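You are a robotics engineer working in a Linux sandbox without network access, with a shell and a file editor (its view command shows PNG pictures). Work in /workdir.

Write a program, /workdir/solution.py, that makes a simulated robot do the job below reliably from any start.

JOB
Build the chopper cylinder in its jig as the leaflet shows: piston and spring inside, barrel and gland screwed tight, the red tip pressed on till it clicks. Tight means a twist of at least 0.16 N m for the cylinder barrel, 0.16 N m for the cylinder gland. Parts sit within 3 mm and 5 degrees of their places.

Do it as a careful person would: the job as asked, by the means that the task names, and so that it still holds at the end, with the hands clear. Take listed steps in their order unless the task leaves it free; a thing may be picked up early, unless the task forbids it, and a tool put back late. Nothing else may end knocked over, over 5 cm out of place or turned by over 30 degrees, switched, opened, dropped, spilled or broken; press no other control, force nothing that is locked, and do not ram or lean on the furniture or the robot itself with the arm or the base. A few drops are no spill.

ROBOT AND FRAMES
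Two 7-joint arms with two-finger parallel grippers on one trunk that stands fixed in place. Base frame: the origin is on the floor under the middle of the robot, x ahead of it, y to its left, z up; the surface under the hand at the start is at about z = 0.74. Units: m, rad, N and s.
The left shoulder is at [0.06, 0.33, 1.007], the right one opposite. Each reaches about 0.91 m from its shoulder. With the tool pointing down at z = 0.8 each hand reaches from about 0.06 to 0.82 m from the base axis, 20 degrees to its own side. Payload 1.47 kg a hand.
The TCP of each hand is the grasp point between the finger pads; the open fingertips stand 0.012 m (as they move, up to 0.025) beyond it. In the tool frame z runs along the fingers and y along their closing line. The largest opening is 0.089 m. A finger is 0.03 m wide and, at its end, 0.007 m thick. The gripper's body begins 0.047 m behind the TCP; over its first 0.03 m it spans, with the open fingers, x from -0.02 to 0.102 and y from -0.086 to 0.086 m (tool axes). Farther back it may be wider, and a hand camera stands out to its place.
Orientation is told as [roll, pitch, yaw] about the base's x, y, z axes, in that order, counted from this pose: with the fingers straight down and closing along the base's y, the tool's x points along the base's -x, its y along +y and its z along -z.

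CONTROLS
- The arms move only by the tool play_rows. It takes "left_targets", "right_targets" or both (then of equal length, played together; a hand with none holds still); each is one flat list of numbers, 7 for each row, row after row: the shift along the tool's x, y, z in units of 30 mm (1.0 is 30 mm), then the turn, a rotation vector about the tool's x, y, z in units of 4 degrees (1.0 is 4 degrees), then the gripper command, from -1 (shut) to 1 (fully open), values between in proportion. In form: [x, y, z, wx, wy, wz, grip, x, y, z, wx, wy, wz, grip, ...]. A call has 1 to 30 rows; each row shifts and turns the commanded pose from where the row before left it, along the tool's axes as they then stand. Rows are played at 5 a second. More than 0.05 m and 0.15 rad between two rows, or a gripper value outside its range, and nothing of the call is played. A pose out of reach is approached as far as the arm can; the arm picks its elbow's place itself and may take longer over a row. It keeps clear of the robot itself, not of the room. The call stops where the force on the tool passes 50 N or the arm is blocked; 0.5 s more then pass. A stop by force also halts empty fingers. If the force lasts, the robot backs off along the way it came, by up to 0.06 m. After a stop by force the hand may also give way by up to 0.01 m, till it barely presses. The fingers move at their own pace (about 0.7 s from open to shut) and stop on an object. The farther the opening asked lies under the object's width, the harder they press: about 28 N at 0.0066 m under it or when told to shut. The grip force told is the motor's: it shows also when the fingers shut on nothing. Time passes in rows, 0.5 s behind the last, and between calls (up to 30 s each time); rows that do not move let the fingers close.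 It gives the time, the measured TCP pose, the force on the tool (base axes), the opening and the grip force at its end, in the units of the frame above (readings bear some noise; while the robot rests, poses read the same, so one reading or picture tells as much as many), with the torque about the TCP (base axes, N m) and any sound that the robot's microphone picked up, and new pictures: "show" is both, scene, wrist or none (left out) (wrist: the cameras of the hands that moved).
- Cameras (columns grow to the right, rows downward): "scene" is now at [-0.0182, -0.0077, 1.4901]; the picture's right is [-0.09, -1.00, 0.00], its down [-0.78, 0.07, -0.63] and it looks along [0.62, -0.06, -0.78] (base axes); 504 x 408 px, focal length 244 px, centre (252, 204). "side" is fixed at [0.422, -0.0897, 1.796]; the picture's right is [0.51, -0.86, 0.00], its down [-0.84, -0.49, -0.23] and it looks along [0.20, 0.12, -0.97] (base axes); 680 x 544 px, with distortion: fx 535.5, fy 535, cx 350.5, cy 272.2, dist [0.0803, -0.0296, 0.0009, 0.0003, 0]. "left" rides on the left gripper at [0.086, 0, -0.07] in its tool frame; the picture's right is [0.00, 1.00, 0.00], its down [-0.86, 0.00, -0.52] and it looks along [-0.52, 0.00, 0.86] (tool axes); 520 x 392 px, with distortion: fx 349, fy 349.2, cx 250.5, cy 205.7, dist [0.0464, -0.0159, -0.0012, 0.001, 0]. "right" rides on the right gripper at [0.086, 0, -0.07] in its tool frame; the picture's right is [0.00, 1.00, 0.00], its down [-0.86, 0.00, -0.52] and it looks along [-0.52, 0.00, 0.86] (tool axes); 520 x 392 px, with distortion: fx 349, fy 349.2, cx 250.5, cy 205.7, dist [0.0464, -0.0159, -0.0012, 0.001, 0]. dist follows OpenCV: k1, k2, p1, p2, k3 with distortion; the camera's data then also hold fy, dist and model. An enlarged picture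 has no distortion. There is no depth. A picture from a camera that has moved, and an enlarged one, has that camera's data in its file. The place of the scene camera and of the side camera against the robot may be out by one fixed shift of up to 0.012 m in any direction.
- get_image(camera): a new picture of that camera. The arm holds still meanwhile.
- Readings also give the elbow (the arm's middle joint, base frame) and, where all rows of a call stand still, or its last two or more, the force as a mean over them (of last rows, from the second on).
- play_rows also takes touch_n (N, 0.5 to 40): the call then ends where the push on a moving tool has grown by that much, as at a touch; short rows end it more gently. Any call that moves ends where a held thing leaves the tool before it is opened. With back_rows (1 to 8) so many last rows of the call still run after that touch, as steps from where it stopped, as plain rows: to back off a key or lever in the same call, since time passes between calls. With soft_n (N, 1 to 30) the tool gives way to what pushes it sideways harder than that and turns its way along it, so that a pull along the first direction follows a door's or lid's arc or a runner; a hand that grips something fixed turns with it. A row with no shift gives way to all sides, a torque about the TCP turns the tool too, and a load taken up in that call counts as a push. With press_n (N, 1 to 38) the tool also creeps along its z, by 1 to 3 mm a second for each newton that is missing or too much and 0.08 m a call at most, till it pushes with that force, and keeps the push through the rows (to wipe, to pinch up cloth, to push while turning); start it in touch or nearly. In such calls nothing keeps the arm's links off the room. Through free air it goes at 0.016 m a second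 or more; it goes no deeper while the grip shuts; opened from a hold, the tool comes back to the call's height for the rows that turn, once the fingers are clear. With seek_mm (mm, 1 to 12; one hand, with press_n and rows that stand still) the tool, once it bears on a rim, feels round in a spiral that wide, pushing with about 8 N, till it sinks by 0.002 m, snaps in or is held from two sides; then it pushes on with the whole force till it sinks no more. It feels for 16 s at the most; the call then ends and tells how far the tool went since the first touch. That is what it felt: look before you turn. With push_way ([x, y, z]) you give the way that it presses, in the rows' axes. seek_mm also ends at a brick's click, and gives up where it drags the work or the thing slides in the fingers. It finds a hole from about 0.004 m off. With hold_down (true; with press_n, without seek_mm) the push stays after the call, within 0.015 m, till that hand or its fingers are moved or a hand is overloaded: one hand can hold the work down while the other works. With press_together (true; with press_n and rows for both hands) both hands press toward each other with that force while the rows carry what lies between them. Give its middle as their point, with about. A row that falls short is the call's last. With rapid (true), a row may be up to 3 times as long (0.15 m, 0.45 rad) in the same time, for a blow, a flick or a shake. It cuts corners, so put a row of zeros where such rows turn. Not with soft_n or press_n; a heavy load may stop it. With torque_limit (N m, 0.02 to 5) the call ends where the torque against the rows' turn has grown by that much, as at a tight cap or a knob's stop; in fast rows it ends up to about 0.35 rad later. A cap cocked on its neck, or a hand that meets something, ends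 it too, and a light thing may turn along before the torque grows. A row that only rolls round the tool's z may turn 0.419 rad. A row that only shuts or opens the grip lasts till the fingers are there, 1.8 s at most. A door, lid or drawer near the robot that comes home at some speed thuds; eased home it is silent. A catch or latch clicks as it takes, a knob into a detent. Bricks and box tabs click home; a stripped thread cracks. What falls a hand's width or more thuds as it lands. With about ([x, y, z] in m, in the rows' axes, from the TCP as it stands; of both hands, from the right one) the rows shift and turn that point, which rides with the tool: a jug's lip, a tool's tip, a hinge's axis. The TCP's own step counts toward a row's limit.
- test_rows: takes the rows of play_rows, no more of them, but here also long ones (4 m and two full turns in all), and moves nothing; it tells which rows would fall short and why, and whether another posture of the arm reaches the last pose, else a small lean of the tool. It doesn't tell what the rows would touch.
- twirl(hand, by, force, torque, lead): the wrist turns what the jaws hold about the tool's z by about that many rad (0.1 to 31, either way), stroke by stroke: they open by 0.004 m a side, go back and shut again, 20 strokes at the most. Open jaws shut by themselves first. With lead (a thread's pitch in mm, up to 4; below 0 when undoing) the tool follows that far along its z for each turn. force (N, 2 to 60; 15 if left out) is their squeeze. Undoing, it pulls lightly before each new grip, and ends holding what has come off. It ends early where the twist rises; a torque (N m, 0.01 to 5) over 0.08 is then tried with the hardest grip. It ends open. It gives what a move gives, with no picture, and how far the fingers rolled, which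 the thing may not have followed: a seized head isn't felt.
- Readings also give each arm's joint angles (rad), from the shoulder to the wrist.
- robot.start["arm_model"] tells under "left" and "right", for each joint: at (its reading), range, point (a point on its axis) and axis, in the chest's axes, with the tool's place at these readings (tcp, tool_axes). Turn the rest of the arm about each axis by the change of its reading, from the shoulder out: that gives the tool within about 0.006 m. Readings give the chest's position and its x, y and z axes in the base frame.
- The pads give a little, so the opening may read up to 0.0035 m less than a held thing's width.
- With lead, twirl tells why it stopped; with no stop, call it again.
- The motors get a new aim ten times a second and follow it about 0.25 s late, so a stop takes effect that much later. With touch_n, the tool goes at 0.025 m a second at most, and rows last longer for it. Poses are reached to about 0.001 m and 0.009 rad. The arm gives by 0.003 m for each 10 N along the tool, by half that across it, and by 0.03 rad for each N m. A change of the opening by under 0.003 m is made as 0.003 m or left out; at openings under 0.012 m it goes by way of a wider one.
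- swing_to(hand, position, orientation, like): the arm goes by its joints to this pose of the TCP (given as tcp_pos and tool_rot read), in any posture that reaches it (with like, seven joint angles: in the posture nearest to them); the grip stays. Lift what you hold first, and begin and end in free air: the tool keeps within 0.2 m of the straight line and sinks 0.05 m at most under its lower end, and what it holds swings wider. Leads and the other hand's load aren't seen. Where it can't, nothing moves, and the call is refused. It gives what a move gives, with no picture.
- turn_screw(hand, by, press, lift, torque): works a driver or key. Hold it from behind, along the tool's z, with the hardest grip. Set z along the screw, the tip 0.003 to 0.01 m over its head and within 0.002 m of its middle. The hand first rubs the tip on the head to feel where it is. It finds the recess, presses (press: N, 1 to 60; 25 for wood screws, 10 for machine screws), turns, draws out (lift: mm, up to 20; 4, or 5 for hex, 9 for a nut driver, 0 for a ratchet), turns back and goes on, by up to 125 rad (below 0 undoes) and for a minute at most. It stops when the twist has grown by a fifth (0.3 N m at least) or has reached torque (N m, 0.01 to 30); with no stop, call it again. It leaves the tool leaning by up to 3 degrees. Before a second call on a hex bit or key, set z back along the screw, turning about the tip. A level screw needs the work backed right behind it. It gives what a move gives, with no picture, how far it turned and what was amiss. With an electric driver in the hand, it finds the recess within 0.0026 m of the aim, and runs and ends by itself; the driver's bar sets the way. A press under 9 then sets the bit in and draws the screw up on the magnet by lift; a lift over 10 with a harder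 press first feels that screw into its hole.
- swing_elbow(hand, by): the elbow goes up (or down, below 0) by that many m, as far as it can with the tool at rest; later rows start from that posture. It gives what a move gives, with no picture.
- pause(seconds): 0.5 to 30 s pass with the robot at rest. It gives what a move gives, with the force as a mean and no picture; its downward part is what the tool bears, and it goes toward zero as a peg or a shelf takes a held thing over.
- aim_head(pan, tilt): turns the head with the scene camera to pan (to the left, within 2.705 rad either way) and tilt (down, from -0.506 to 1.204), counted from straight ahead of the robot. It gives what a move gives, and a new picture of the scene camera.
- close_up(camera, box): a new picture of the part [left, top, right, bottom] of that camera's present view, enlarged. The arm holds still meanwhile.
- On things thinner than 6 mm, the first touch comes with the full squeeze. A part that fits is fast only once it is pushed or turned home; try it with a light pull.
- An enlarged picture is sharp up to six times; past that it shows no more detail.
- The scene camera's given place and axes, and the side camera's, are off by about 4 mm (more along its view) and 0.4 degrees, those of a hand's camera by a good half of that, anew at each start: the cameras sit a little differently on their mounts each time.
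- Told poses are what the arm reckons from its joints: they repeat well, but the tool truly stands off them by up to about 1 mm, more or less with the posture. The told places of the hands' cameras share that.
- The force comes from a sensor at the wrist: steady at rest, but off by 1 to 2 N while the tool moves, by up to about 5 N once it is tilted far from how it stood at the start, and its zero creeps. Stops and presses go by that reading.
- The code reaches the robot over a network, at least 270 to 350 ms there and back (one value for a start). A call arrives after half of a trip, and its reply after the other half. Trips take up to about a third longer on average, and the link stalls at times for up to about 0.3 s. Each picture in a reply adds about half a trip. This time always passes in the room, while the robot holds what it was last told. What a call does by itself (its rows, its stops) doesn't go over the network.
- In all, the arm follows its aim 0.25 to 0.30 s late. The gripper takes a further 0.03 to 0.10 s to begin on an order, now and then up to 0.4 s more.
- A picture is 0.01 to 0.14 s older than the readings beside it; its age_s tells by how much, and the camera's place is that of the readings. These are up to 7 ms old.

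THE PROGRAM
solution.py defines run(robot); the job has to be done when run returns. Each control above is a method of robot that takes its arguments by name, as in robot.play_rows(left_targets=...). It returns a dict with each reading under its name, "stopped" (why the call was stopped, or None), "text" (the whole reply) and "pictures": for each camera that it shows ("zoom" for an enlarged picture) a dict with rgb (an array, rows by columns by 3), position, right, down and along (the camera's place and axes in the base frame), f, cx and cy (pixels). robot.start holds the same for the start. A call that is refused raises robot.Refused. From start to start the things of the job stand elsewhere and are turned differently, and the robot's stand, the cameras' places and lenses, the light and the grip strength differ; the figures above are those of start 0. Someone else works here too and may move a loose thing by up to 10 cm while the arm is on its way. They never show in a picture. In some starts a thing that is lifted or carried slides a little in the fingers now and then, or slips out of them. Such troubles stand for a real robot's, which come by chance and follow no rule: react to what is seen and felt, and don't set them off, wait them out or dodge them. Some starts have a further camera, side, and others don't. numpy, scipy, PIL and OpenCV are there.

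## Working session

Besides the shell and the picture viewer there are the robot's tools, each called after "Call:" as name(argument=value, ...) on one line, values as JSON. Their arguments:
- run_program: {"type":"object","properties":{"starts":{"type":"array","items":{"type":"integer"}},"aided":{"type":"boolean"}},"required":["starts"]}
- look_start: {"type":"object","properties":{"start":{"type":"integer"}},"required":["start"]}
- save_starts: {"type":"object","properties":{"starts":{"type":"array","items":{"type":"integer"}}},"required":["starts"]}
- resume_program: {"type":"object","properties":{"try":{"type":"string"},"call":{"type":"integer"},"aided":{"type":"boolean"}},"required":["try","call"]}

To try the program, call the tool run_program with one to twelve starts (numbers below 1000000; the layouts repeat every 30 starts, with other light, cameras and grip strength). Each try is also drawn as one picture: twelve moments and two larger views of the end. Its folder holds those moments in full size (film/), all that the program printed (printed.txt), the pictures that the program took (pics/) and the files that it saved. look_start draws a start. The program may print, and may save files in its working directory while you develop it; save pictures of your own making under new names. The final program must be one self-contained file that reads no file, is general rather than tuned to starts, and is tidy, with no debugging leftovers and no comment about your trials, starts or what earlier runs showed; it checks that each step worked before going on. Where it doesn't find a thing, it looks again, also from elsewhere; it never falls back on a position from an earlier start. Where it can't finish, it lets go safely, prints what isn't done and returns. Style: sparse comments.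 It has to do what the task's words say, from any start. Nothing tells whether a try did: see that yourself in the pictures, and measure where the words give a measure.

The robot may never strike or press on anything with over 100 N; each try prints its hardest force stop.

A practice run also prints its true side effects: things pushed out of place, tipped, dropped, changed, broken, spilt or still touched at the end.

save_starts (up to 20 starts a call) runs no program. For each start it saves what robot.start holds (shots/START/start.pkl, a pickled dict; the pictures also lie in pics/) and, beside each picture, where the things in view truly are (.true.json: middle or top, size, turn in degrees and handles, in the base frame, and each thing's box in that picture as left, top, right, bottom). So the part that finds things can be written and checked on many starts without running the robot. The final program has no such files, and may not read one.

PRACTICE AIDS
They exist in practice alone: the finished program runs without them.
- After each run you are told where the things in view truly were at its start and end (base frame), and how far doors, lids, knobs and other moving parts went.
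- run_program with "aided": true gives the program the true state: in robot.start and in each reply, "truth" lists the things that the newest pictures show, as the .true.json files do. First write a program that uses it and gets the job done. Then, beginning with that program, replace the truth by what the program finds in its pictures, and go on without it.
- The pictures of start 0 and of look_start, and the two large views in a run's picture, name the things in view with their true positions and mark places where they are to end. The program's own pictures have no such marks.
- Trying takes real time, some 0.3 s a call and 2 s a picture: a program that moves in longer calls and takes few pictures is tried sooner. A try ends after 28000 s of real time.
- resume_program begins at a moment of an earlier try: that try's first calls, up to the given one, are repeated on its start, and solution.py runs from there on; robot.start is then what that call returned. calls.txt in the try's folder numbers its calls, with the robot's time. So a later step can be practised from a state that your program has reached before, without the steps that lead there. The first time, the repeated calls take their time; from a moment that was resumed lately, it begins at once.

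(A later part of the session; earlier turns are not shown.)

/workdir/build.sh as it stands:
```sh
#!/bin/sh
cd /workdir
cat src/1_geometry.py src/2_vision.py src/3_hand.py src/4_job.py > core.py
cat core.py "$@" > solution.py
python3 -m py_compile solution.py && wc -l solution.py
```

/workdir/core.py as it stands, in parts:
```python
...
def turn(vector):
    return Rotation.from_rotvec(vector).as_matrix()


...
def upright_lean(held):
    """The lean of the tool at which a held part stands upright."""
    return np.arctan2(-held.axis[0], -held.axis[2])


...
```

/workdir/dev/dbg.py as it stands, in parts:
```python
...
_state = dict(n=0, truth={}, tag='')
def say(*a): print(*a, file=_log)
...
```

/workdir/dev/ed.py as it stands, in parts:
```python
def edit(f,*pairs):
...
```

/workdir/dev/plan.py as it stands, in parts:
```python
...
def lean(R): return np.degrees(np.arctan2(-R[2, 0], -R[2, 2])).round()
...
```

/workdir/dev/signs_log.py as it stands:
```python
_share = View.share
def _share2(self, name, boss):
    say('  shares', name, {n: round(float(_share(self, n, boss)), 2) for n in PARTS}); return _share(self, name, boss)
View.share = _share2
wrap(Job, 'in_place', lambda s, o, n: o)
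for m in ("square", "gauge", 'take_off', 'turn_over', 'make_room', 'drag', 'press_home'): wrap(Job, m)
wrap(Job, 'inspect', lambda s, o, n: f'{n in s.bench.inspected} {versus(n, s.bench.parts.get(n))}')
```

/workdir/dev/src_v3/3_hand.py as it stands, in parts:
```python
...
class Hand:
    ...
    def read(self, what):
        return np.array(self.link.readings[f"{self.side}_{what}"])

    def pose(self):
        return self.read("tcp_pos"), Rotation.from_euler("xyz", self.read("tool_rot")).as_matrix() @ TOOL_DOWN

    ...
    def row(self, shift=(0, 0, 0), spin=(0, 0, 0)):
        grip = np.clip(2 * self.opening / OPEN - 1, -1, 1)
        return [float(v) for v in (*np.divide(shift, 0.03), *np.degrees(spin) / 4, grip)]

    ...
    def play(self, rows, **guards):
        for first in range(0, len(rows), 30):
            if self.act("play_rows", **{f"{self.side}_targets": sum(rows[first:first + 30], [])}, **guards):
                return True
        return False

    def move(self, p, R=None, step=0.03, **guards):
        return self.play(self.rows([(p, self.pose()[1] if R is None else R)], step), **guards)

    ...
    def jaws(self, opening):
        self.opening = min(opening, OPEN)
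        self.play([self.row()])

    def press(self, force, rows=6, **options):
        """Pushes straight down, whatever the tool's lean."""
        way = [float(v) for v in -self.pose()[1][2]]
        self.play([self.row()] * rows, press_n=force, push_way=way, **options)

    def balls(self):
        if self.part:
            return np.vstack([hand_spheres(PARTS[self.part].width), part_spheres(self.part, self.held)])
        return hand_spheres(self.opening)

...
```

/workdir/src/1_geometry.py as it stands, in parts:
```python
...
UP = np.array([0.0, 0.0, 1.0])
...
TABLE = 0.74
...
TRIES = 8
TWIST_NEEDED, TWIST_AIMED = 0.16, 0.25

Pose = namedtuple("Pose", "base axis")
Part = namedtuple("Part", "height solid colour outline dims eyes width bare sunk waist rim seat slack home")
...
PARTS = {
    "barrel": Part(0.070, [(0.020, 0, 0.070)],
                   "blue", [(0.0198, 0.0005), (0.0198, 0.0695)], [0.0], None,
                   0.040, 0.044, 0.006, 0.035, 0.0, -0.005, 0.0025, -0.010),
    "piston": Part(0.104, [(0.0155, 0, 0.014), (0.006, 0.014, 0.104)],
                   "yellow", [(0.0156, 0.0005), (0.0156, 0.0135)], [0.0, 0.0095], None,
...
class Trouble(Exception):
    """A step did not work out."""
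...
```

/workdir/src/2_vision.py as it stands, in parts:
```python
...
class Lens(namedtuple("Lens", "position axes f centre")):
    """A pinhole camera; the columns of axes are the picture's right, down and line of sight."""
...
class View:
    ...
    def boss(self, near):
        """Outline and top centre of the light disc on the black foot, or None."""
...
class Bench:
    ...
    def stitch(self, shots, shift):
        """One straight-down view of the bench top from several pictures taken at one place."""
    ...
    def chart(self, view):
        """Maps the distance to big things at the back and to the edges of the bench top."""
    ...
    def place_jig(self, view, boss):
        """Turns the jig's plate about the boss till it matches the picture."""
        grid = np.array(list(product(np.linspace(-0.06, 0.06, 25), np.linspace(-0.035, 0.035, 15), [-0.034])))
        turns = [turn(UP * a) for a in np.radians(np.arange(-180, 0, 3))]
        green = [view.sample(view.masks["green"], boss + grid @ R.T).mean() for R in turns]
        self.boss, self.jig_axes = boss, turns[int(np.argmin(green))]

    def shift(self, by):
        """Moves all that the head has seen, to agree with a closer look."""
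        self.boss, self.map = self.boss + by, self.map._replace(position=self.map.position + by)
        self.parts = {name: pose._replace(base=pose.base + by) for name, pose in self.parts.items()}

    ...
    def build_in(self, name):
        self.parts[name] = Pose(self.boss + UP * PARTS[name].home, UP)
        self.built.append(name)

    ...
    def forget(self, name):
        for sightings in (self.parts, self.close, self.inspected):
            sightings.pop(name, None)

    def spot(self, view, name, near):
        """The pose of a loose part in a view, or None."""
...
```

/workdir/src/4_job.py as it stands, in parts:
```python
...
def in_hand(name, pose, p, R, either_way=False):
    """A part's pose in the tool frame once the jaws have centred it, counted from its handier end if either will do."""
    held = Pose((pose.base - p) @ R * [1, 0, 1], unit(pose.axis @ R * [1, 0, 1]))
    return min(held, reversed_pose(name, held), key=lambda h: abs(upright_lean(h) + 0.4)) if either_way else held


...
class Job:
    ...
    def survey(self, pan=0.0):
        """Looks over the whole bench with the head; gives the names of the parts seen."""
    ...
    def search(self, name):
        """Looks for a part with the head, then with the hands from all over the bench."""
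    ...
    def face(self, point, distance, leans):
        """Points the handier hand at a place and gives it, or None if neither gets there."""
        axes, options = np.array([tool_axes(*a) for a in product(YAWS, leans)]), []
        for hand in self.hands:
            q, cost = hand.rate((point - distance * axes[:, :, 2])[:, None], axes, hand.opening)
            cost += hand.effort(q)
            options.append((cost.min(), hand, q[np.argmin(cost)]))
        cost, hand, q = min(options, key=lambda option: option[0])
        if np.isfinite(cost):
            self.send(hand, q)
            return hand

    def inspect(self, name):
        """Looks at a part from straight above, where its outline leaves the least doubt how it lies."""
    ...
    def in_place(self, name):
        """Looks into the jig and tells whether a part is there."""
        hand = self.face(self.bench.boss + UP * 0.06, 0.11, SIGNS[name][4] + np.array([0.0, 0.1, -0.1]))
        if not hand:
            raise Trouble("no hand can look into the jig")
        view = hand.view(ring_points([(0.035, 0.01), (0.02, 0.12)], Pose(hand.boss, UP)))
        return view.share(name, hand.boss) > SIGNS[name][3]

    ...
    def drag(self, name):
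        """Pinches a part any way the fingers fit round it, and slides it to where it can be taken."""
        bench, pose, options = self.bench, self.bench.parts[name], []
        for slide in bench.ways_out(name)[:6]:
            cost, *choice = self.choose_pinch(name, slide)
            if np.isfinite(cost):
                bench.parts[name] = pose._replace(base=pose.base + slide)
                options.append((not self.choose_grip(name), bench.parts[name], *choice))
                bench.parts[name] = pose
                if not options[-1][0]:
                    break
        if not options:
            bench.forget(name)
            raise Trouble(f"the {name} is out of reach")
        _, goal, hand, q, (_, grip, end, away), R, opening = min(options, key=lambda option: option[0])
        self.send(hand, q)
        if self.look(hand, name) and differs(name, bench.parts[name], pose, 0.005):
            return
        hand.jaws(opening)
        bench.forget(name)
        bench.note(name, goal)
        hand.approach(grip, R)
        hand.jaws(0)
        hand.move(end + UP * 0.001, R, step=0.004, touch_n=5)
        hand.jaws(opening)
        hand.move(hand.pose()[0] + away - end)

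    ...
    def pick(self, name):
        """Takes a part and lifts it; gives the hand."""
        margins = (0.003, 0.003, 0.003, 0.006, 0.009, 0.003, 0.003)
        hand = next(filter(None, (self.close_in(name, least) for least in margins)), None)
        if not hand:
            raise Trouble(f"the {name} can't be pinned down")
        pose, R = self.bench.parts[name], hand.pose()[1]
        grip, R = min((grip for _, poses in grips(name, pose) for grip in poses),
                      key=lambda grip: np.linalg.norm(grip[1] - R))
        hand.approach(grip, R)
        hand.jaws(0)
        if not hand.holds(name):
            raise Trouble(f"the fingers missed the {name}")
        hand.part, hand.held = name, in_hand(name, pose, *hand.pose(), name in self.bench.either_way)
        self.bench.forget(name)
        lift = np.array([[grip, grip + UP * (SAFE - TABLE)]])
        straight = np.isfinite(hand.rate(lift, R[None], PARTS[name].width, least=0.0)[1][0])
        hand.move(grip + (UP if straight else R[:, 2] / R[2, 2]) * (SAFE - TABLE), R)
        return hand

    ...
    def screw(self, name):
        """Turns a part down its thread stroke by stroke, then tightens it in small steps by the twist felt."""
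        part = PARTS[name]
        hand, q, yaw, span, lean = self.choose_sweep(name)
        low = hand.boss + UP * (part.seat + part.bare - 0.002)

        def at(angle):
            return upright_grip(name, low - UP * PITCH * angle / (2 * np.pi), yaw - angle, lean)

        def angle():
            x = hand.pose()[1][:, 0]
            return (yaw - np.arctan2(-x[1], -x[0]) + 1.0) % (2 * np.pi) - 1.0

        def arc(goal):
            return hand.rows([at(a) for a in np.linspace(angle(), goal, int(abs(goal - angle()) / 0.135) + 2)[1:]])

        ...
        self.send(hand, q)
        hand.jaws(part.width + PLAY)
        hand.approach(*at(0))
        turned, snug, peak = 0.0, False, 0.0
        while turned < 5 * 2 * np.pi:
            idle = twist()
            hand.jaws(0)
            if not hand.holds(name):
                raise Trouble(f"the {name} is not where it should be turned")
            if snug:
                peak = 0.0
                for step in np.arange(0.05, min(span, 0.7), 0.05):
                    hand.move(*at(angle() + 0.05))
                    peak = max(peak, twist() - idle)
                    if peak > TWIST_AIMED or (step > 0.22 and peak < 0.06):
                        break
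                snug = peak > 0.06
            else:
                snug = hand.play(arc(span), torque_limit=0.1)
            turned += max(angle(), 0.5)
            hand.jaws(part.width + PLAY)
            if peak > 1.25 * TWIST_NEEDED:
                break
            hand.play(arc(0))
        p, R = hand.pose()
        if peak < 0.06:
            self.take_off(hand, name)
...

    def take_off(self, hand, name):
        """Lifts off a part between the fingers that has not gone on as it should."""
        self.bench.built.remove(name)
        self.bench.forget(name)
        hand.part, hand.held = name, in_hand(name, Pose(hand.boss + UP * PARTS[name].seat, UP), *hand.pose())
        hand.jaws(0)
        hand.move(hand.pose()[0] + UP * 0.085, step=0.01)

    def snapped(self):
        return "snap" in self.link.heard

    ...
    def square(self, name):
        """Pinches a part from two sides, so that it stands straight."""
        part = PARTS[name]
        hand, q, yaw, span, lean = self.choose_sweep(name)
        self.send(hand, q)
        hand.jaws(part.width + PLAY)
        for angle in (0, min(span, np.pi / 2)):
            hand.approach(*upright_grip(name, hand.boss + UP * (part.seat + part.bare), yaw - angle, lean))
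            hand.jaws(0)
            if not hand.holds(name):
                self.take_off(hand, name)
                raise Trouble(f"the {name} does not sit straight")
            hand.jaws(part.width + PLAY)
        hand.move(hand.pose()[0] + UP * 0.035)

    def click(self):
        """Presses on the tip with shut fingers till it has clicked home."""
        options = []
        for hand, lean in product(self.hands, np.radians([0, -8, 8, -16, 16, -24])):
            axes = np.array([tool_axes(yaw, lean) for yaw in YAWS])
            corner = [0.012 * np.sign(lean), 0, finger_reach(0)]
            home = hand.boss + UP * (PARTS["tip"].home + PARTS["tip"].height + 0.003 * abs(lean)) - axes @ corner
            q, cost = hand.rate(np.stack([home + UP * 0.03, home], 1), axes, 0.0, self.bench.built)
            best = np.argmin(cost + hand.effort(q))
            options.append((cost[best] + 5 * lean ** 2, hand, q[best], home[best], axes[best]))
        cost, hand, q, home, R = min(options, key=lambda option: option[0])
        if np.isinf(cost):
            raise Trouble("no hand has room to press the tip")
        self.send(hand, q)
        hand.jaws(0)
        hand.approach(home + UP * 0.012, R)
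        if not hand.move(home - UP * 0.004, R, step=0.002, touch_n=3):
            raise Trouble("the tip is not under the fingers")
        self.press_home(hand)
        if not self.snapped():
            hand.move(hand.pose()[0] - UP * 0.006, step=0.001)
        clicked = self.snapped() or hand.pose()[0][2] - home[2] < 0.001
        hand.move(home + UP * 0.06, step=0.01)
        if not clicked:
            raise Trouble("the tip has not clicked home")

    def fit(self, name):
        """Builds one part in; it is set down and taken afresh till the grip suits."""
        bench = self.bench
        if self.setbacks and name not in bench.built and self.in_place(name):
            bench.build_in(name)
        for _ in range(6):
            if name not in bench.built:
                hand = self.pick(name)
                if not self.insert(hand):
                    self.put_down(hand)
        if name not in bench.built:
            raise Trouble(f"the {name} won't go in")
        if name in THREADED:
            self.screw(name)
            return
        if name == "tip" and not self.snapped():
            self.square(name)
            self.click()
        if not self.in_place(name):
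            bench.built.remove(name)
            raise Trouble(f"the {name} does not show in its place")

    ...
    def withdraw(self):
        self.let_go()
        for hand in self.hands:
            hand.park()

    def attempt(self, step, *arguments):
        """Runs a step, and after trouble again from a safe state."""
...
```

```bash
cd /workdir; n=$(grep -n "HARNESS drops tip" runs/033_start21/log.txt | head -1 | cut -d: -f1); tail -n +$n runs/033_start21/log.txt | cut -c1-230 | head -170
```

```text
HARNESS drops tip wall
      [484] 1151.7 play_ r n=1  p=[0.8356, -0.2626, 0.7894] F=[0.8, 1.0, -0.6] Tz=-0.16 w=0.0382 
> let_go 
      [485] 1153.0 play_ r n=1  p=[0.8356, -0.2624, 0.7895] F=[0.5, 1.0, -0.5] Tz=-0.14 w=0.0461 
      [486] 1159.9 play_ r n=6 {'touch_n': 8} p=[0.7446, -0.2108, 0.8971] F=[0.9, 0.8, -0.7] Tz=-0.14 w=0.0461 
> in_place tip
      [487] 1161.8 swing r n=0  p=[0.7685, -0.136, 0.9769] F=[0.3, 0.9, -0.9] Tz=-0.1 w=0.0461 
      [488] 1163.6 swing r n=0  p=[0.7199, -0.0541, 0.953] F=[0.1, 0.9, -1.0] Tz=-0.03 w=0.0461 
      [489] picture right in_place tip
  shares tip {'barrel': 0.0, 'piston': 0.0, 'spring': 0.0, 'gland': 1.0, 'tip': 0.0}
< in_place tip (0.1s) False
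> pick tip
> inspect tip
      [490] 1165.9 swing r n=0  p=[0.7955, -0.2522, 0.8888] F=[0.2, 0.6, -0.9] Tz=-0.04 w=0.0461 
> look right tip
      [491] picture right look right tip
< look right tip (0.1s) True true [0.854, -0.273, 0.749] tilt 0 yaw 165.0 err_mm [ 0.6 -1.   0. ] axis [0. 0. 1.]
> measure right tip
      [492] picture right measure right tip
< measure right tip (0.1s) True true [0.854, -0.273, 0.749] tilt 0 yaw 165.0 err_mm [ 0.5 -1.1  0. ] axis [0. 0. 1.]
< inspect tip (0.3s) True true [0.854, -0.273, 0.749] tilt 0 yaw 165.0 err_mm [ 0.5 -1.1  0. ] axis [0. 0. 1.]
> choose_grip tip
< choose_grip tip (0.3s) right yaw 345.0 lean 28.0 q [ 0.23  0.68 -0.13  1.47 -0.2   0.55 -2.58]
      [493] 1171.8 swing r n=0  p=[0.7856, -0.2559, 0.8915] F=[0.5, 0.4, -1.2] Tz=-0.06 w=0.0461 
> look right tip
      [494] picture right look right tip
< look right tip (0.1s) True true [0.854, -0.273, 0.749] tilt 0 yaw 165.0 err_mm [ 0.5 -1.1  0. ] axis [0. 0. 1.]
      [495] 1173.7 play_ r n=1  p=[0.7857, -0.2557, 0.892] F=[0.6, 0.3, -0.8] Tz=-0.04 w=0.0382 
      [496] 1178.9 play_ r n=4 {'touch_n': 5} p=[0.8348, -0.2684, 0.7989] F=[0.4, 0.8, -0.5] Tz=-0.09 w=0.0382 
> measure right tip
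      [497] picture right measure right tip
< measure right tip (0.2s) True true [0.854, -0.273, 0.749] tilt 0 yaw 165.0 err_mm [-2.5 -0.5  0. ] axis [0. 0. 1.]
      [498] 1181.5 play_ r n=1 {'touch_n': 5} p=[0.8445, -0.2715, 0.7724] F=[0.8, 0.4, -0.8] Tz=-0.06 w=0.0382 
      [499] 1182.8 play_ r n=1  p=[0.8442, -0.2715, 0.7727] F=[0.3, 0.6, -0.6] Tz=-0.06 w=0.0194 
      [500] 1184.7 play_ r n=4  p=[0.8452, -0.2725, 0.8918] F=[0.7, 0.9, -0.4] Tz=-0.08 w=0.0194 
> insert right
      [501] 1186.9 swing r n=0  p=[0.8007, -0.1518, 0.9845] F=[0.4, 0.7, -0.8] Tz=-0.07 w=0.0194 
      [502] 1188.3 swing r n=0  p=[0.7226, -0.053, 0.9497] F=[0.9, 0.4, -1.2] Tz=-0.07 w=0.0194 
      [503] 1190.4 play_ r n=1 {'touch_n': 5} p=[0.7231, -0.0498, 0.9415] F=[0.6, 0.6, -0.9] Tz=-0.06 w=0.0191 
      [504] 1192.3 play_ r n=5 {'touch_n': 3} p=[0.7221, -0.0514, 0.932] F=[0.5, 0.5, -0.6] Tz=-0.05 w=0.0216 
      [505] 1194.0 play_ r n=4 {'touch_n': 3} p=[0.723, -0.0512, 0.9248] F=[0.5, 0.5, -0.7] Tz=-0.05 w=0.022 
      [506] 1196.0 play_ r n=9 {'touch_n': 3} p=[0.7229, -0.0509, 0.9199] F=[0.2, 0.5, -0.2] Tz=-0.05 w=0.022 stopped in row 6 (right hand): the force on the tool changed by as much as was asked; the commanded pose now lies on the
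      [507] 1198.7 play_ r n=9 {'press_n': 8} p=[0.7232, -0.0505, 0.9188] F=[-1.1, 0.3, 7.7] Tz=-0.06 w=0.022 
> press_home right
      [508] 1201.3 play_ r n=8 {'press_n': 20} p=[0.7251, -0.0504, 0.9155] F=[-4.2, -2.1, 19.4] Tz=-0.08 w=0.022 
      [509] 1203.7 play_ r n=8 {'press_n': 29} p=[0.7268, -0.0502, 0.9138] F=[-5.1, -2.9, 27.9] Tz=-0.03 w=0.022 
      [510] 1206.2 play_ r n=8 {'press_n': 38} p=[0.7272, -0.0502, 0.8951] F=[-4.5, -2.5, 31.3] Tz=-0.09 w=0.0216 
      [511] 1208.4 play_ r n=6 {'press_n': 3} p=[0.7244, -0.0507, 0.8953] F=[3.3, 1.9, 4.1] Tz=-0.05 w=0.0216 
      [512] 1210.1 play_ r n=1  p=[0.7246, -0.0507, 0.8952] F=[0.5, 0.5, -0.6] Tz=-0.05 w=0.0374 
      [513] 1212.5 play_ r n=7  p=[0.721, -0.0518, 0.9453] F=[0.4, 0.9, -0.8] Tz=-0.08 w=0.0374 
< insert right (0.1s) True
> square tip
> choose_sweep tip
< choose_sweep tip (0.4s) right [-105.   90.  -18.] q [ 0.23  0.78  0.1   0.95  0.21  1.26 -1.06]
      [514] 1215.7 swing r n=0  p=[0.7238, -0.0765, 0.98] F=[0.1, 0.9, -0.8] Tz=-0.01 w=0.0374 
      [515] 1216.8 play_ r n=1  p=[0.7239, -0.0765, 0.9803] F=[-0.1, 0.4, -0.7] Tz=-0.02 w=0.0374 
      [516] 1220.4 play_ r n=3 {'touch_n': 5} p=[0.7286, -0.0561, 0.9153] F=[0.1, 1.0, -0.4] Tz=-0.03 w=0.0374 
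      [517] 1221.8 play_ r n=1  p=[0.7299, -0.0573, 0.918] F=[1.5, 0.0, 2.0] Tz=-0.05 w=0.022 
      [518] 1223.0 play_ r n=1  p=[0.7287, -0.0559, 0.9153] F=[0.1, 0.8, -0.7] Tz=-0.02 w=0.0374 
      [519] 1226.3 play_ r n=11 {'touch_n': 5} p=[0.7261, -0.05, 0.9155] F=[0.3, 0.8, -0.6] Tz=-0.05 w=0.0374 
      [520] 1228.0 play_ r n=1  p=[0.7261, -0.0496, 0.9154] F=[0.9, 2.3, -0.1] Tz=-0.06 w=0.022 
      [521] 1229.4 play_ r n=1  p=[0.7261, -0.0498, 0.9153] F=[0.3, 1.0, -0.7] Tz=-0.07 w=0.0382 
      [522] 1230.7 play_ r n=2  p=[0.7254, -0.0504, 0.95] F=[0.3, 0.8, -1.1] Tz=-0.06 w=0.0382 
> click 
      [523] 1232.1 swing r n=0  p=[0.7312, -0.0483, 1.0035] F=[0.3, 1.2, -0.9] Tz=-0.07 w=0.0382 
      [524] 1233.4 swing r n=0  p=[0.7347, -0.0512, 0.9531] F=[0.2, 0.5, -1.4] Tz=-0.05 w=0.0382 
      [525] 1234.9 play_ r n=1  p=[0.7347, -0.0513, 0.9539] F=[0.3, 0.9, -0.6] Tz=-0.06 w=0.0 
      [526] 1236.5 play_ r n=1 {'touch_n': 5} p=[0.7358, -0.0514, 0.9356] F=[0.1, 1.0, -0.6] Tz=-0.05 w=0.0 
      [527] 1238.6 play_ r n=9 {'touch_n': 3} p=[0.7354, -0.0514, 0.9298] F=[-0.1, 0.5, -0.3] Tz=-0.04 w=0.0 stopped in row 6 (right hand): the force on the tool changed by as much as was asked; the commanded pose now lies on the 
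> press_home right
      [528] 1241.1 play_ r n=8 {'press_n': 20} p=[0.7374, -0.0511, 0.9292] F=[-4.2, -1.3, 19.5] Tz=-0.01 w=0.0 
      [529] 1243.5 play_ r n=8 {'press_n': 29} p=[0.7382, -0.0505, 0.9296] F=[-5.5, -1.8, 28.7] Tz=-0.03 w=0.0 
      [530] 1246.5 play_ r n=8 {'press_n': 38} p=[0.7401, -0.0508, 0.9305] F=[-0.6, 0.0, 2.8] Tz=-0.04 w=0.0 stopped in row 8 (right hand): the arm was blocked; the commanded pose is now the measured one
      [531] 1248.9 play_ r n=7  p=[0.741, -0.0507, 0.9303] F=[-1.5, -0.3, 7.0] Tz=-0.04 w=0.0 
      [532] 1251.1 play_ r n=6  p=[0.7349, -0.0508, 0.9764] F=[0.2, 0.6, -0.8] Tz=-0.04 w=0.0 
! click: the tip has not clicked home
> let_go 
> square tip
> choose_sweep tip
< choose_sweep tip (0.4s) right [-120.   90.  -18.] q [ 0.26  0.67  0.08  1.15  0.18  1.1  -0.79]
      [533] 1253.9 swing r n=0  p=[0.7173, -0.0741, 0.9804] F=[0.0, 0.8, -0.8] Tz=-0.03 w=0.0 
      [534] 1255.5 play_ r n=1  p=[0.7174, -0.0742, 0.9804] F=[0.1, 0.6, -0.8] Tz=-0.02 w=0.0382 
      [535] 1259.0 play_ r n=3 {'touch_n': 5} p=[0.7279, -0.0556, 0.9156] F=[0.1, 0.8, -0.9] Tz=-0.03 w=0.0382 
      [536] 1260.3 play_ r n=1  p=[0.7286, -0.0563, 0.9163] F=[1.5, -0.5, 0.5] Tz=-0.05 w=0.0227 
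      [537] 1261.7 play_ r n=1  p=[0.7271, -0.0552, 0.9152] F=[0.3, 0.9, -0.7] Tz=-0.03 w=0.0374 
      [538] 1264.8 play_ r n=11 {'touch_n': 5} p=[0.7268, -0.0494, 0.9163] F=[0.5, 0.9, -0.8] Tz=-0.06 w=0.0374 
      [539] 1266.0 play_ r n=1  p=[0.727, -0.0485, 0.9168] F=[1.6, 2.2, 0.7] Tz=-0.05 w=0.0227 
      [540] 1267.3 play_ r n=1  p=[0.7261, -0.0487, 0.9155] F=[0.2, 0.6, -0.8] Tz=-0.04 w=0.0385 
      [541] 1268.6 play_ r n=2  p=[0.7268, -0.0493, 0.9502] F=[-0.1, 0.6, -1.2] Tz=-0.05 w=0.0385 
> click 
      [542] 1270.4 swing r n=0  p=[0.7346, -0.052, 1.0022] F=[0.0, 0.3, -0.9] Tz=-0.02 w=0.0385 
      [543] 1272.2 swing r n=0  p=[0.7349, -0.0493, 0.9538] F=[0.2, 0.7, -0.9] Tz=-0.03 w=0.0385 
      [544] 1273.7 play_ r n=1  p=[0.7348, -0.0486, 0.9536] F=[0.3, 0.8, -0.7] Tz=-0.03 w=0.0 
      [545] 1275.3 play_ r n=1 {'touch_n': 5} p=[0.7337, -0.0492, 0.9356] F=[0.1, 0.6, -0.6] Tz=-0.04 w=0.0 
      [546] 1277.4 play_ r n=9 {'touch_n': 3} p=[0.7345, -0.049, 0.9297] F=[0.2, 0.6, -0.2] Tz=-0.03 w=0.0 stopped in row 6 (right hand): the force on the tool changed by as much as was asked; the commanded pose now lies on the ro
> press_home right
      [547] 1279.9 play_ r n=8 {'press_n': 20} p=[0.7367, -0.0488, 0.9294] F=[-4.2, -2.0, 20.2] Tz=-0.02 w=0.0 
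      [548] 1282.4 play_ r n=8 {'press_n': 29} p=[0.7372, -0.0485, 0.9295] F=[-5.8, -2.2, 29.4] Tz=-0.01 w=0.0 
      [549] 1285.3 play_ r n=8 {'press_n': 38} p=[0.74, -0.0484, 0.9303] F=[-1.0, 0.0, 2.4] Tz=-0.05 w=0.0 stopped in row 8 (right hand): the arm was blocked; the commanded pose is now the measured one
      [550] 1287.6 play_ r n=7  p=[0.7405, -0.0485, 0.9304] F=[-1.9, -0.2, 6.9] Tz=-0.05 w=0.0 
      [551] 1289.8 play_ r n=6  p=[0.7341, -0.0484, 0.9758] F=[0.1, 0.8, -1.5] Tz=-0.03 w=0.0 
! click: the tip has not clicked home
> let_go 
> square tip
> choose_sweep tip
< choose_sweep tip (0.3s) right [-120.   90.  -18.] q [ 0.26  0.67  0.08  1.15  0.18  1.1  -0.79]
      [552] 1291.9 swing r n=0  p=[0.7172, -0.0744, 0.9808] F=[0.1, 0.8, -0.8] Tz=-0.03 w=0.0 
      [553] 1293.4 play_ r n=1  p=[0.7172, -0.074, 0.9807] F=[0.0, 0.8, -0.8] Tz=-0.03 w=0.0382 
      [554] 1297.1 play_ r n=3 {'touch_n': 5} p=[0.7283, -0.0551, 0.9157] F=[0.3, 0.8, -0.7] Tz=-0.02 w=0.0382 
      [555] 1299.4 play_ r n=1  p=[0.7286, -0.0555, 0.9159] F=[0.5, -0.3, 2.3] Tz=-0.05 w=0.0227 
      [556] 1300.7 play_ r n=1  p=[0.7275, -0.0556, 0.9139] F=[0.2, 0.7, -0.8] Tz=-0.02 w=0.0374 
      [557] 1303.7 play_ r n=11 {'touch_n': 5} p=[0.7268, -0.0487, 0.916] F=[0.4, 1.4, -0.5] Tz=-0.08 w=0.0374 
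      [558] 1305.0 play_ r n=1  p=[0.7269, -0.0477, 0.9164] F=[1.1, 2.4, 0.2] Tz=-0.06 w=0.0227 
      [559] 1306.4 play_ r n=1  p=[0.7264, -0.0483, 0.9156] F=[0.3, 1.1, -0.6] Tz=-0.06 w=0.0374 
      [560] 1307.9 play_ r n=2  p=[0.7265, -0.0483, 0.9508] F=[0.3, 0.8, -0.9] Tz=-0.05 w=0.0374 
> click 
      [561] 1310.0 swing r n=0  p=[0.732, -0.0479, 0.9963] F=[0.1, 0.8, -1.1] Tz=-0.05 w=0.0374 
      [562] 1312.1 swing r n=0  p=[0.7324, -0.0467, 0.9532] F=[0.4, 0.6, -0.7] Tz=0.0 w=0.0374 
      [563] 1313.5 play_ r n=1  p=[0.7325, -0.0467, 0.9529] F=[0.4, 0.8, -0.7] Tz=-0.01 w=0.0 
      [564] 1315.1 play_ r n=1 {'touch_n': 5} p=[0.7327, -0.0476, 0.9354] F=[0.1, 0.9, -0.6] Tz=-0.02 w=0.0 
      [565] 1317.2 play_ r n=8 {'touch_n': 3} p=[0.7327, -0.0471, 0.9298] F=[0.3, 0.5, -0.1] Tz=-0.01 w=0.0 stopped in row 6 (right hand): the force on the tool changed by as much as was asked; the commanded pose now lies on the r
> press_home right
      [566] 1319.7 play_ r n=8 {'press_n': 20} p=[0.735, -0.0473, 0.9292] F=[-4.0, -1.8, 20.5] Tz=-0.04 w=0.0 
      [567] 1322.1 play_ r n=8 {'press_n': 29} p=[0.7363, -0.0473, 0.9294] F=[-5.6, -2.4, 29.3] Tz=-0.04 w=0.0 
      [568] 1325.1 play_ r n=8 {'press_n': 38} p=[0.7384, -0.0478, 0.9302] F=[-1.1, 0.3, 1.3] Tz=-0.02 w=0.0 stopped in row 8 (right hand): the arm was blocked; the commanded pose is now the measured one
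      [569] 1327.4 play_ r n=7  p=[0.7388, -0.0479, 0.9302] F=[-2.0, 0.0, 6.9] Tz=-0.02 w=0.0 
      [570] 1329.5 play_ r n=6  p=[0.7316, -0.0464, 0.9761] F=[0.2, 0.7, -0.8] Tz=-0.02 w=0.0 
! click: the tip has not clicked home
> let_go 
> square tip
> choose_sweep tip
< choose_sweep tip (0.4s) right [-97. 120. -18.] q [ 0.23  0.87  0.1   0.79  0.21  1.36 -1.18]
      [571] 1331.4 swing r n=0  p=[0.7263, -0.077, 0.9796] F=[0.0, 1.2, -0.6] Tz=0.0 w=0.0 
      [572] 1332.9 play_ r n=1  p=[0.7264, -0.0772, 0.9791] F=[0.0, 0.8, -0.5] Tz=0.0 w=0.0382 
      [573] 1337.3 play_ r n=3 {'touch_n': 5} p=[0.7301, -0.0563, 0.917] F=[0.1, 0.7, -0.7] Tz=0.0 w=0.0382 
      [574] 1338.8 play_ r n=1  p=[0.7305, -0.0568, 0.9173] F=[1.4, 0.5, 1.0] Tz=-0.02 w=0.022 
      [575] 1340.0 play_ r n=1  p=[0.7301, -0.0555, 0.9165] F=[-0.1, 0.9, -0.7] Tz=-0.02 w=0.0382 
      [576] 1343.2 play_ r n=11 {'touch_n': 5} p=[0.7258, -0.0518, 0.915] F=[0.3, 1.0, -0.7] Tz=-0.06 w=0.0382 
      [577] 1344.5 play_ r n=1  p=[0.726, -0.0509, 0.9152] F=[0.9, 2.4, -0.2] Tz=-0.06 w=0.022 
      [578] 1345.8 play_ r n=1  p=[0.7259, -0.0514, 0.9152] F=[0.0, 1.0, -1.1] Tz=-0.06 w=0.0382 
      [579] 1347.2 play_ r n=2  p=[0.7255, -0.0517, 0.95] F=[0.2, 1.2, -1.0] Tz=-0.07 w=0.0382 
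> click 
      [580] 1349.5 swing r n=0  p=[0.7299, -0.0434, 1.0003] F=[0.2, 1.4, -0.9] Tz=-0.06 w=0.0382 
      [581] 1351.6 swing r n=0  p=[0.7325, -0.0467, 0.953] F=[0.1, 0.7, -0.6] Tz=-0.02 w=0.0382 
      [582] 1352.9 play_ r n=1  p=[0.7327, -0.0469, 0.9532] F=[0.1, 1.0, -0.7] Tz=-0.03 w=0.0 
      [583] 1354.6 play_ r n=1 {'touch_n': 5} p=[0.7329, -0.0476, 0.9357] F=[0.2, 1.0, -0.6] Tz=-0.01 w=0.0 
      [584] 1356.7 play_ r n=9 {'touch_n': 3} p=[0.7326, -0.0476, 0.9298] F=[0.0, 1.1, 0.1] Tz=-0.04 w=0.0 stopped in row 7 (right hand): the force on the tool changed by as much as was asked; the commanded pose now lies on the ro
> press_home right
      [585] 1359.2 play_ r n=8 {'press_n': 20} p=[0.7345, -0.0476, 0.929] F=[-4.3, -1.4, 20.1] Tz=-0.03 w=0.0 
      [586] 1361.9 play_ r n=8 {'press_n': 29} p=[0.7358, -0.0478, 0.9288] F=[-6.0, -2.4, 29.3] Tz=-0.03 w=0.0 
      [587] 1364.9 play_ r n=8 {'press_n': 38} p=[0.7375, -0.0485, 0.9295] F=[-1.1, 0.2, 2.1] Tz=-0.04 w=0.0 stopped in row 8 (right hand): the arm was blocked; the commanded pose is now the measured one
      [588] 1367.2 play_ r n=7  p=[0.7381, -0.0486, 0.9295] F=[-1.9, 0.0, 6.9] Tz=-0.02 w=0.0 
      [589] 1369.3 play_ r n=6  p=[0.7327, -0.0466, 0.9766] F=[-0.1, 0.9, -1.1] Tz=-0.03 w=0.0 
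! click: the tip has not clicked home
> let_go 
> square tip
> choose_sweep tip
< choose_sweep tip (0.3s) right [-97. 120. -18.] q [ 0.23  0.87  0.1   0.79  0.21  1.36 -1.18]
      [590] 1374.8 swing r n=0  p=[0.7265, -0.0779, 0.9801] F=[0.0, 1.0, -0.9] Tz=-0.02 w=0.0 
      [591] 1376.3 play_ r n=1  p=[0.7266, -0.078, 0.9802] F=[0.3, 1.1, -0.8] Tz=0.0 w=0.0382 
      [592] 1380.0 play_ r n=3 {'touch_n': 5} p=[0.7299, -0.0557, 0.9155] F=[0.0, 1.4, -0.7] Tz=-0.02 w=0.0382 
      [593] 1381.3 play_ r n=1  p=[0.731, -0.0566, 0.9182] F=[1.5, 0.3, 2.0] Tz=-0.03 w=0.0216 
      [594] 1382.6 play_ r n=1  p=[0.7299, -0.0557, 0.9151] F=[0.2, 1.2, -0.5] Tz=0.0 w=0.0385 
      [595] 1385.7 play_ r n=11 {'touch_n': 5} p=[0.726, -0.0509, 0.9153] F=[0.3, 1.7, -0.7] Tz=-0.08 w=0.0385 
      [596] 1387.4 play_ r n=1  p=[0.7255, -0.0502, 0.9153] F=[0.8, 2.6, -0.4] Tz=-0.07 w=0.022 
      [597] 1388.7 play_ r n=1  p=[0.7255, -0.0504, 0.9154] F=[0.1, 1.3, -0.6] Tz=-0.06 w=0.0382 
      [598] 1390.0 play_ r n=2  p=[0.7255, -0.0513, 0.95] F=[0.1, 1.3, -1.3] Tz=-0.08 w=0.0382 
> click 
      [599] 1392.8 swing r n=0  p=[0.7301, -0.0466, 1.0059] F=[0.2, 1.2, -0.7] Tz=-0.07 w=0.0382 
      [600] 1395.6 swing r n=0  p=[0.7353, -0.0528, 0.9538] F=[0.1, 1.4, -0.7] Tz=-0.07 w=0.0382 
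```

```bash
cd /workdir; ls runs/033_start21/film; cat > dev/strokes.py <<'EOF'
import re,glob,sys,numpy as np
rows={}
for f in sum([glob.glob(f'/workdir/runs/{p}*/log.txt') for p in sys.argv[1:]],[]):
    name=None; prev=[]
    for l in open(f):
        if l.startswith('> screw'): name=l.split()[2]; prev=[]
        elif l.startswith('> ') and 'choose_sweep' not in l: name=None
        m=re.search(r'F=\[(.*?)\] Tz=(\S+) w=(\S+)',l)
        if name and m:
            F=np.array(eval(m.group(1))); w=float(m.group(3))
            if w>0.05: idle=F
            elif 'torque_limit' in l: rows.setdefault(name+' stroke',[]).append(F-idle)
            else: rows.setdefault(name+' other',[]).append(F-idle)
for k,v in sorted(rows.items()):
    v=np.array(v); print(k,len(v),'Fz pct 0,1,10,50,90,99,100',np.percentile(v[:,2],[0,1,10,50,90,99,100]).round(1),'side',np.percentile(np.hypot(v[:,0],v[:,1]),[50,90,99,100]).round(1))
EOF
python3 dev/strokes.py 026 028 029 031 033
python3 - <<'EOF'
import cv2,glob
f=sorted(glob.glob('/workdir/runs/033_start21/film/*'))
print(f)
im=cv2.imread('/workdir/runs/033_start21/film.png'); print(im.shape)
EOF
```

```text
00_0s.png
01_48s.png
02_86s.png
03_140s.png
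04_227s.png
05_357s.png
06_498s.png
07_688s.png
08_854s.png
09_1054s.png
10_1235s.png
11_1500s.png
barrel other 640 Fz pct 0,1,10,50,90,99,100 [-3.5 -2.3 -0.3  0.1  2.3  4.8  6.3] side [0.5 3.2 5.5 6.1]
barrel stroke 390 Fz pct 0,1,10,50,90,99,100 [-3.3 -3.  -0.7  0.   0.4  2.7  3.3] side [0.9 2.4 3.4 4.3]
gland other 628 Fz pct 0,1,10,50,90,99,100 [-5.  -2.8 -0.3  0.1  1.7  3.6  4.6] side [0.8 3.  5.  6.1]
gland stroke 375 Fz pct 0,1,10,50,90,99,100 [-5.8 -5.5 -2.4 -0.1  0.6  3.2  3.7] side [1.4 2.7 3.4 4.2]
['/workdir/runs/033_start21/film/00_0s.png', '/workdir/runs/033_start21/film/01_48s.png', '/workdir/runs/033_start21/film/02_86s.png', '/workdir/runs/033_start21/film/03_140s.png', '/workdir/runs/033_start21/film/04_227s.png', '/workdir/runs/033_start21/film/05_357s.png', '/workdir/runs/033_start21/film/06_498s.png', '/workdir/runs/033_start21/film/07_688s.png', '/workdir/runs/033_start21/film/08_854s.png', '/workdir/runs/033_start21/film/09_1054s.png', '/workdir/runs/033_start21/film/10_1235s.png', '/workdir/runs/033_start21/film/11_1500s.png']
(1000, 1280, 3)
```

View /workdir/runs/033_start21/film.png

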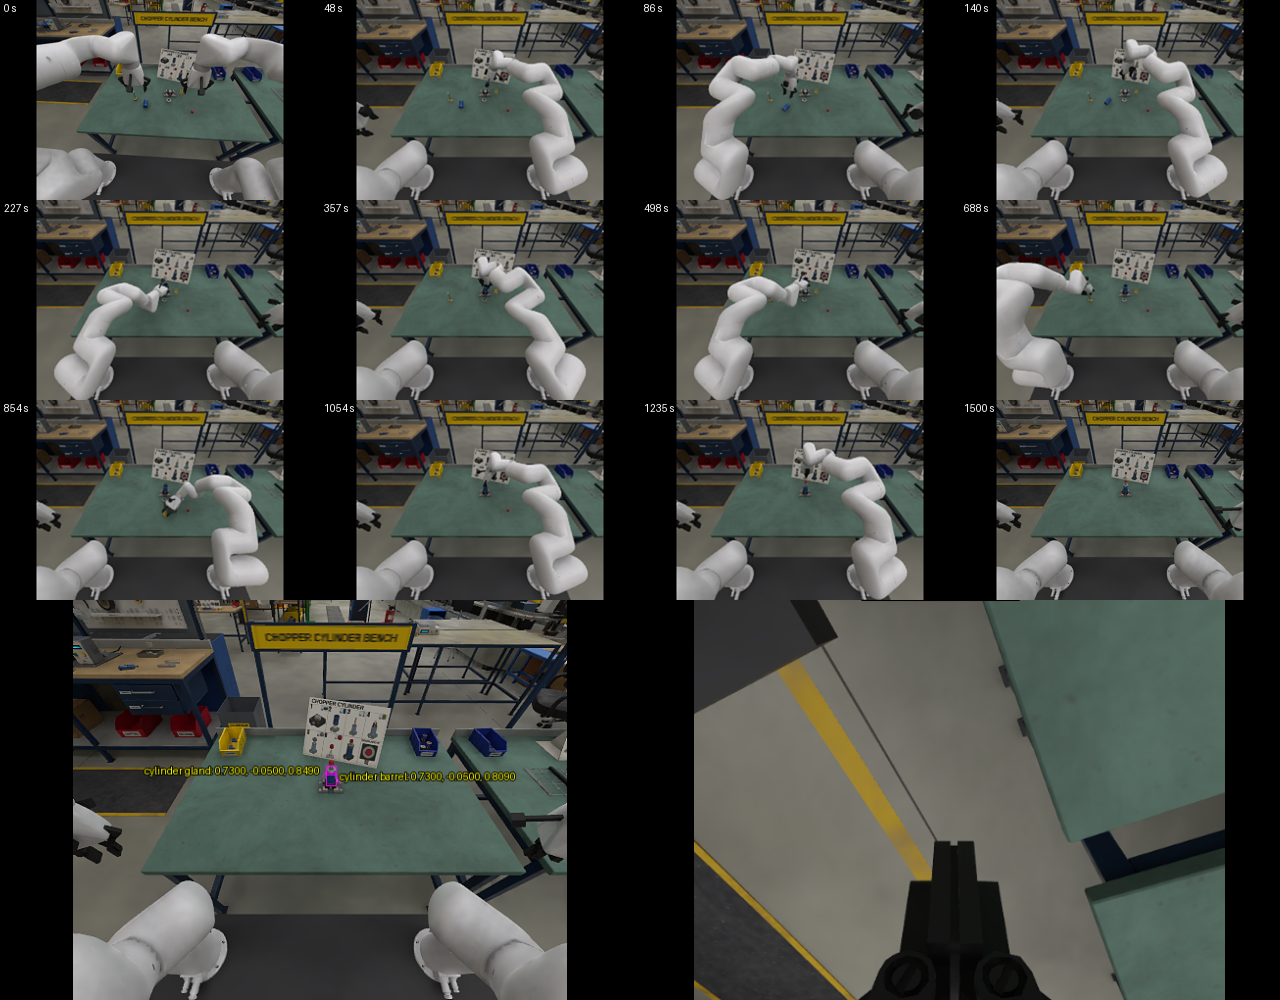

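```bash
cd /workdir; python3 - <<'EOF'
exec(open('dev/ed.py').read())
edit('3_hand.py',(('    def press(self, force','    def balls('),'''    def pushing(self, force):
        """The options that make rows push straight down, whatever the tool's lean."""
        return dict(press_n=force, push_way=[float(v) for v in -self.pose()[1][2]])

    def press(self, force, rows=6, **options):
        self.play([self.row()] * rows, **self.pushing(force), **options)

'''))
edit('2_vision.py',('''            sightings.pop(name, None)
''','''            sightings.pop(name, None)
        self.built = [other for other in self.built if other != name]
'''))
edit('1_geometry.py',('TWIST_NEEDED, TWIST_AIMED = 0.16, 0.25\n','TWIST_NEEDED, TWIST_AIMED = 0.16, 0.25\nSEATING = 4\n'))
edit('4_job.py',
('''        """Turns a part down its thread stroke by stroke, then tightens it in small steps by the twist felt."""''',
 '''        """Turns a part down its thread, pushing lightly to keep the foot seated, and tightens it by the twist felt."""'''),
('''                raise Trouble(f"the {name} is not where it should be turned")''',
 '''                self.bench.forget(name)
                raise Trouble(f"the {name} is not where it should be turned")'''),
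('hand.move(*at(angle() + 0.05))','hand.move(*at(angle() + 0.05), **hand.pushing(SEATING))'),
('hand.play(arc(span), torque_limit=0.1)','hand.play(arc(span), torque_limit=0.1, **hand.pushing(SEATING))'),
(('    def take_off(self','    def snapped('),'''    def take_off(self, hand, name):
        """Lifts off a part between the fingers that has not gone on as it should, unless the work would come along."""
        held = in_hand(name, Pose(hand.boss + UP * PARTS[name].seat, UP), *hand.pose())
        hand.jaws(0)
        if hand.move(hand.pose()[0] + UP * 0.085, step=0.01, touch_n=4):
            raise Trouble(f"the {name} is stuck")
        hand.part, hand.held = name, held
        self.bench.forget(name)

'''),
('''        """Pinches a part from two sides, so that it stands straight."""''','''        """Pinches a part from two sides, so that it stands straight; gives the hand, open around it."""'''),
('''        hand.move(hand.pose()[0] + UP * 0.035)

''','''        return hand

'''),
('''        """Presses on the tip with shut fingers till it has clicked home."""''','''        """Presses on the tip with shut fingers; tells whether it has clicked home."""'''),
('''            raise Trouble("the tip is not under the fingers")''','''            self.bench.forget("tip")
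            raise Trouble("the tip is not under the fingers")'''),
('''        if not clicked:
            raise Trouble("the tip has not clicked home")
''','''        return clicked
'''),
('''            self.square(name)
            self.click()
''','''            hand = self.square(name)
            hand.move(hand.pose()[0] + UP * 0.035)
            if not self.click():
                self.take_off(self.square(name), name)
                raise Trouble("the tip has not clicked home")
'''),
('            bench.built.remove(name)\n            raise Trouble(f"the {name} does not show','            bench.forget(name)\n            raise Trouble(f"the {name} does not show'),
)
EOF
grep -n "calibrate" runs/033_start21/log.txt | grep "^[0-9]*:<"
cat > dev/resume21.py <<'EOF'
def _run(robot):
    import copy
    class R:
        Refused = robot.Refused
        start = pickle.load(open('/workdir/runs/033_start21/start.pkl', 'rb'))
        def __getattr__(s, k): return getattr(robot, k)
    job = Job(R()); job.link.readings.update(robot.start)
    import re
    for l in open('/workdir/runs/033_start21/log.txt'):
        m = re.match(r'< calibrate (\w+).*boss \[(.*?)\] error \[(.*?)\]', l)
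        if m:
            h = job.hands[m.group(1) == 'right']; h.boss = np.array(m.group(2).split(), float); h.camera.error = np.array(m.group(3).split(), float) / 1000
    job.hands[1].opening = 0.038
    job.hands[1].move(job.hands[1].pose()[0] + UP * 0.05)
    job.survey(); b = job.bench
    if b.boss is None:
        d = [r for r in _old() if r['camera'] == 'scene'][:4]
        v = b.stitch([(cv2.imdecode(r['png'], 1)[..., ::-1], Lens(*r['lens'])) for r in d], np.zeros(3))
        b.place_jig(v, v.boss(np.array([.6, 0, TABLE]))[1]); b.chart(v)
    job.scene_shift += h.boss - b.boss; b.shift(h.boss - b.boss); b.parts = {}
    for n in PARTS: b.build_in(n)
    job.in_place('tip'); say(_state['truth'].get('rod tip'))
    try: job.attempt(job.fit, 'tip'); print('done')
    except Trouble as e: print(e)
    job.withdraw()
def _old():
    with open('/workdir/runs/033_start21/rec.pkl', 'rb') as f:
        return [pickle.load(f) for _ in range(4)]
EOF
./build.sh dev/dbg.py dev/signs_log.py dev/resume21.py; sed -n 505,516p runs/033_start21/calls.txt
```

```text
28:< calibrate left (0.8s) boss [ 0.7303 -0.0506  0.784 ] error [-1.7619 -0.4331 -1.6092 -1.9215 -1.0523  0.0093] foot [0.723, -0.05, 0.768]
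44:< calibrate right (0.9s) boss [ 0.7302 -0.0514  0.784 ] error [-1.6503  2.2617  4.0677 -2.0945 -0.9284  0.0497] foot [0.723, -0.05, 0.768]
1541 solution.py
505 1194.0 s play_rows
506 1196.0 s play_rows
507 1198.7 s play_rows
508 1201.3 s play_rows
509 1203.7 s play_rows
510 1206.2 s play_rows
511 1208.4 s play_rows
512 1210.1 s play_rows
513 1212.5 s play_rows
514 1215.7 s swing_to
515 1216.8 s play_rows
516 1220.4 s play_rows
```

Call:
resume_program(try="033_start21", call=513, aided=true)

```text
start 21: the program ran to its end; ended at 1245 s after 31 calls; force stops 0; side effects: none; picture: runs/034_start21/film.png
truly, at the start (base frame, m): piston with rod middle [0.635, 0.271, 0.792], turned -57.0 degrees; return spring middle [0.747, -0.16, 0.758], turned 133.0 degrees; cylinder barrel middle [0.576, 0.165, 0.76], turned -176.0 degrees; cylinder gland middle [0.63, -0.039, 0.753], turned 136.0 degrees; rod tip middle [0.522, -0.24, 0.749], turned -150.0 degrees; cylinder foot middle [0.723, -0.05, 0.768], turned -90.0 degrees
truly, at the end (base frame, m): piston with rod middle [0.73, -0.051, 0.836], turned -83.0 degrees; return spring middle [0.675, -0.087, 0.754], turned 4.0 degrees; cylinder barrel middle [0.73, -0.051, 0.809], turned 99.0 degrees; cylinder gland middle [0.616, -0.068, 0.762], turned 153.0 degrees; rod tip middle [0.73, -0.051, 0.886], turned -177.0 degrees
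done
```

```bash
cd /workdir; cat > dev/cock.py <<'EOF'
_ins = Job.insert
_once = []
def _ins2(self, hand):
    if hand.part == 'tip' and not _once:
        _once.append(1)
        rng = np.random.default_rng(int(abs(hand.pose()[0][0]) * 1e5))
        a, d = rng.choice([-1, 1]) * rng.uniform(0.2, 0.4), rng.choice([-1, 1]) * rng.uniform(0.0, 0.003)
        if not -1.2 < upright_lean(hand.held) + a < 0.5: a = -a
        hand.held = Pose(hand.held.base + [d, 0, 0], turn([0, a, 0]) @ hand.held.axis)
        say('HARNESS cocks', a, d)
    return _ins(self, hand)
Job.insert = _ins2
_click = Job.click
def _click2(self):
    out = _click(self); say('CLICK', out); self.in_place('tip'); say('TIP', _state['truth'].get('rod tip')); return out
Job.click = _click2
EOF
./build.sh dev/dbg.py dev/signs_log.py dev/cock.py
```

```text
1529 solution.py
```

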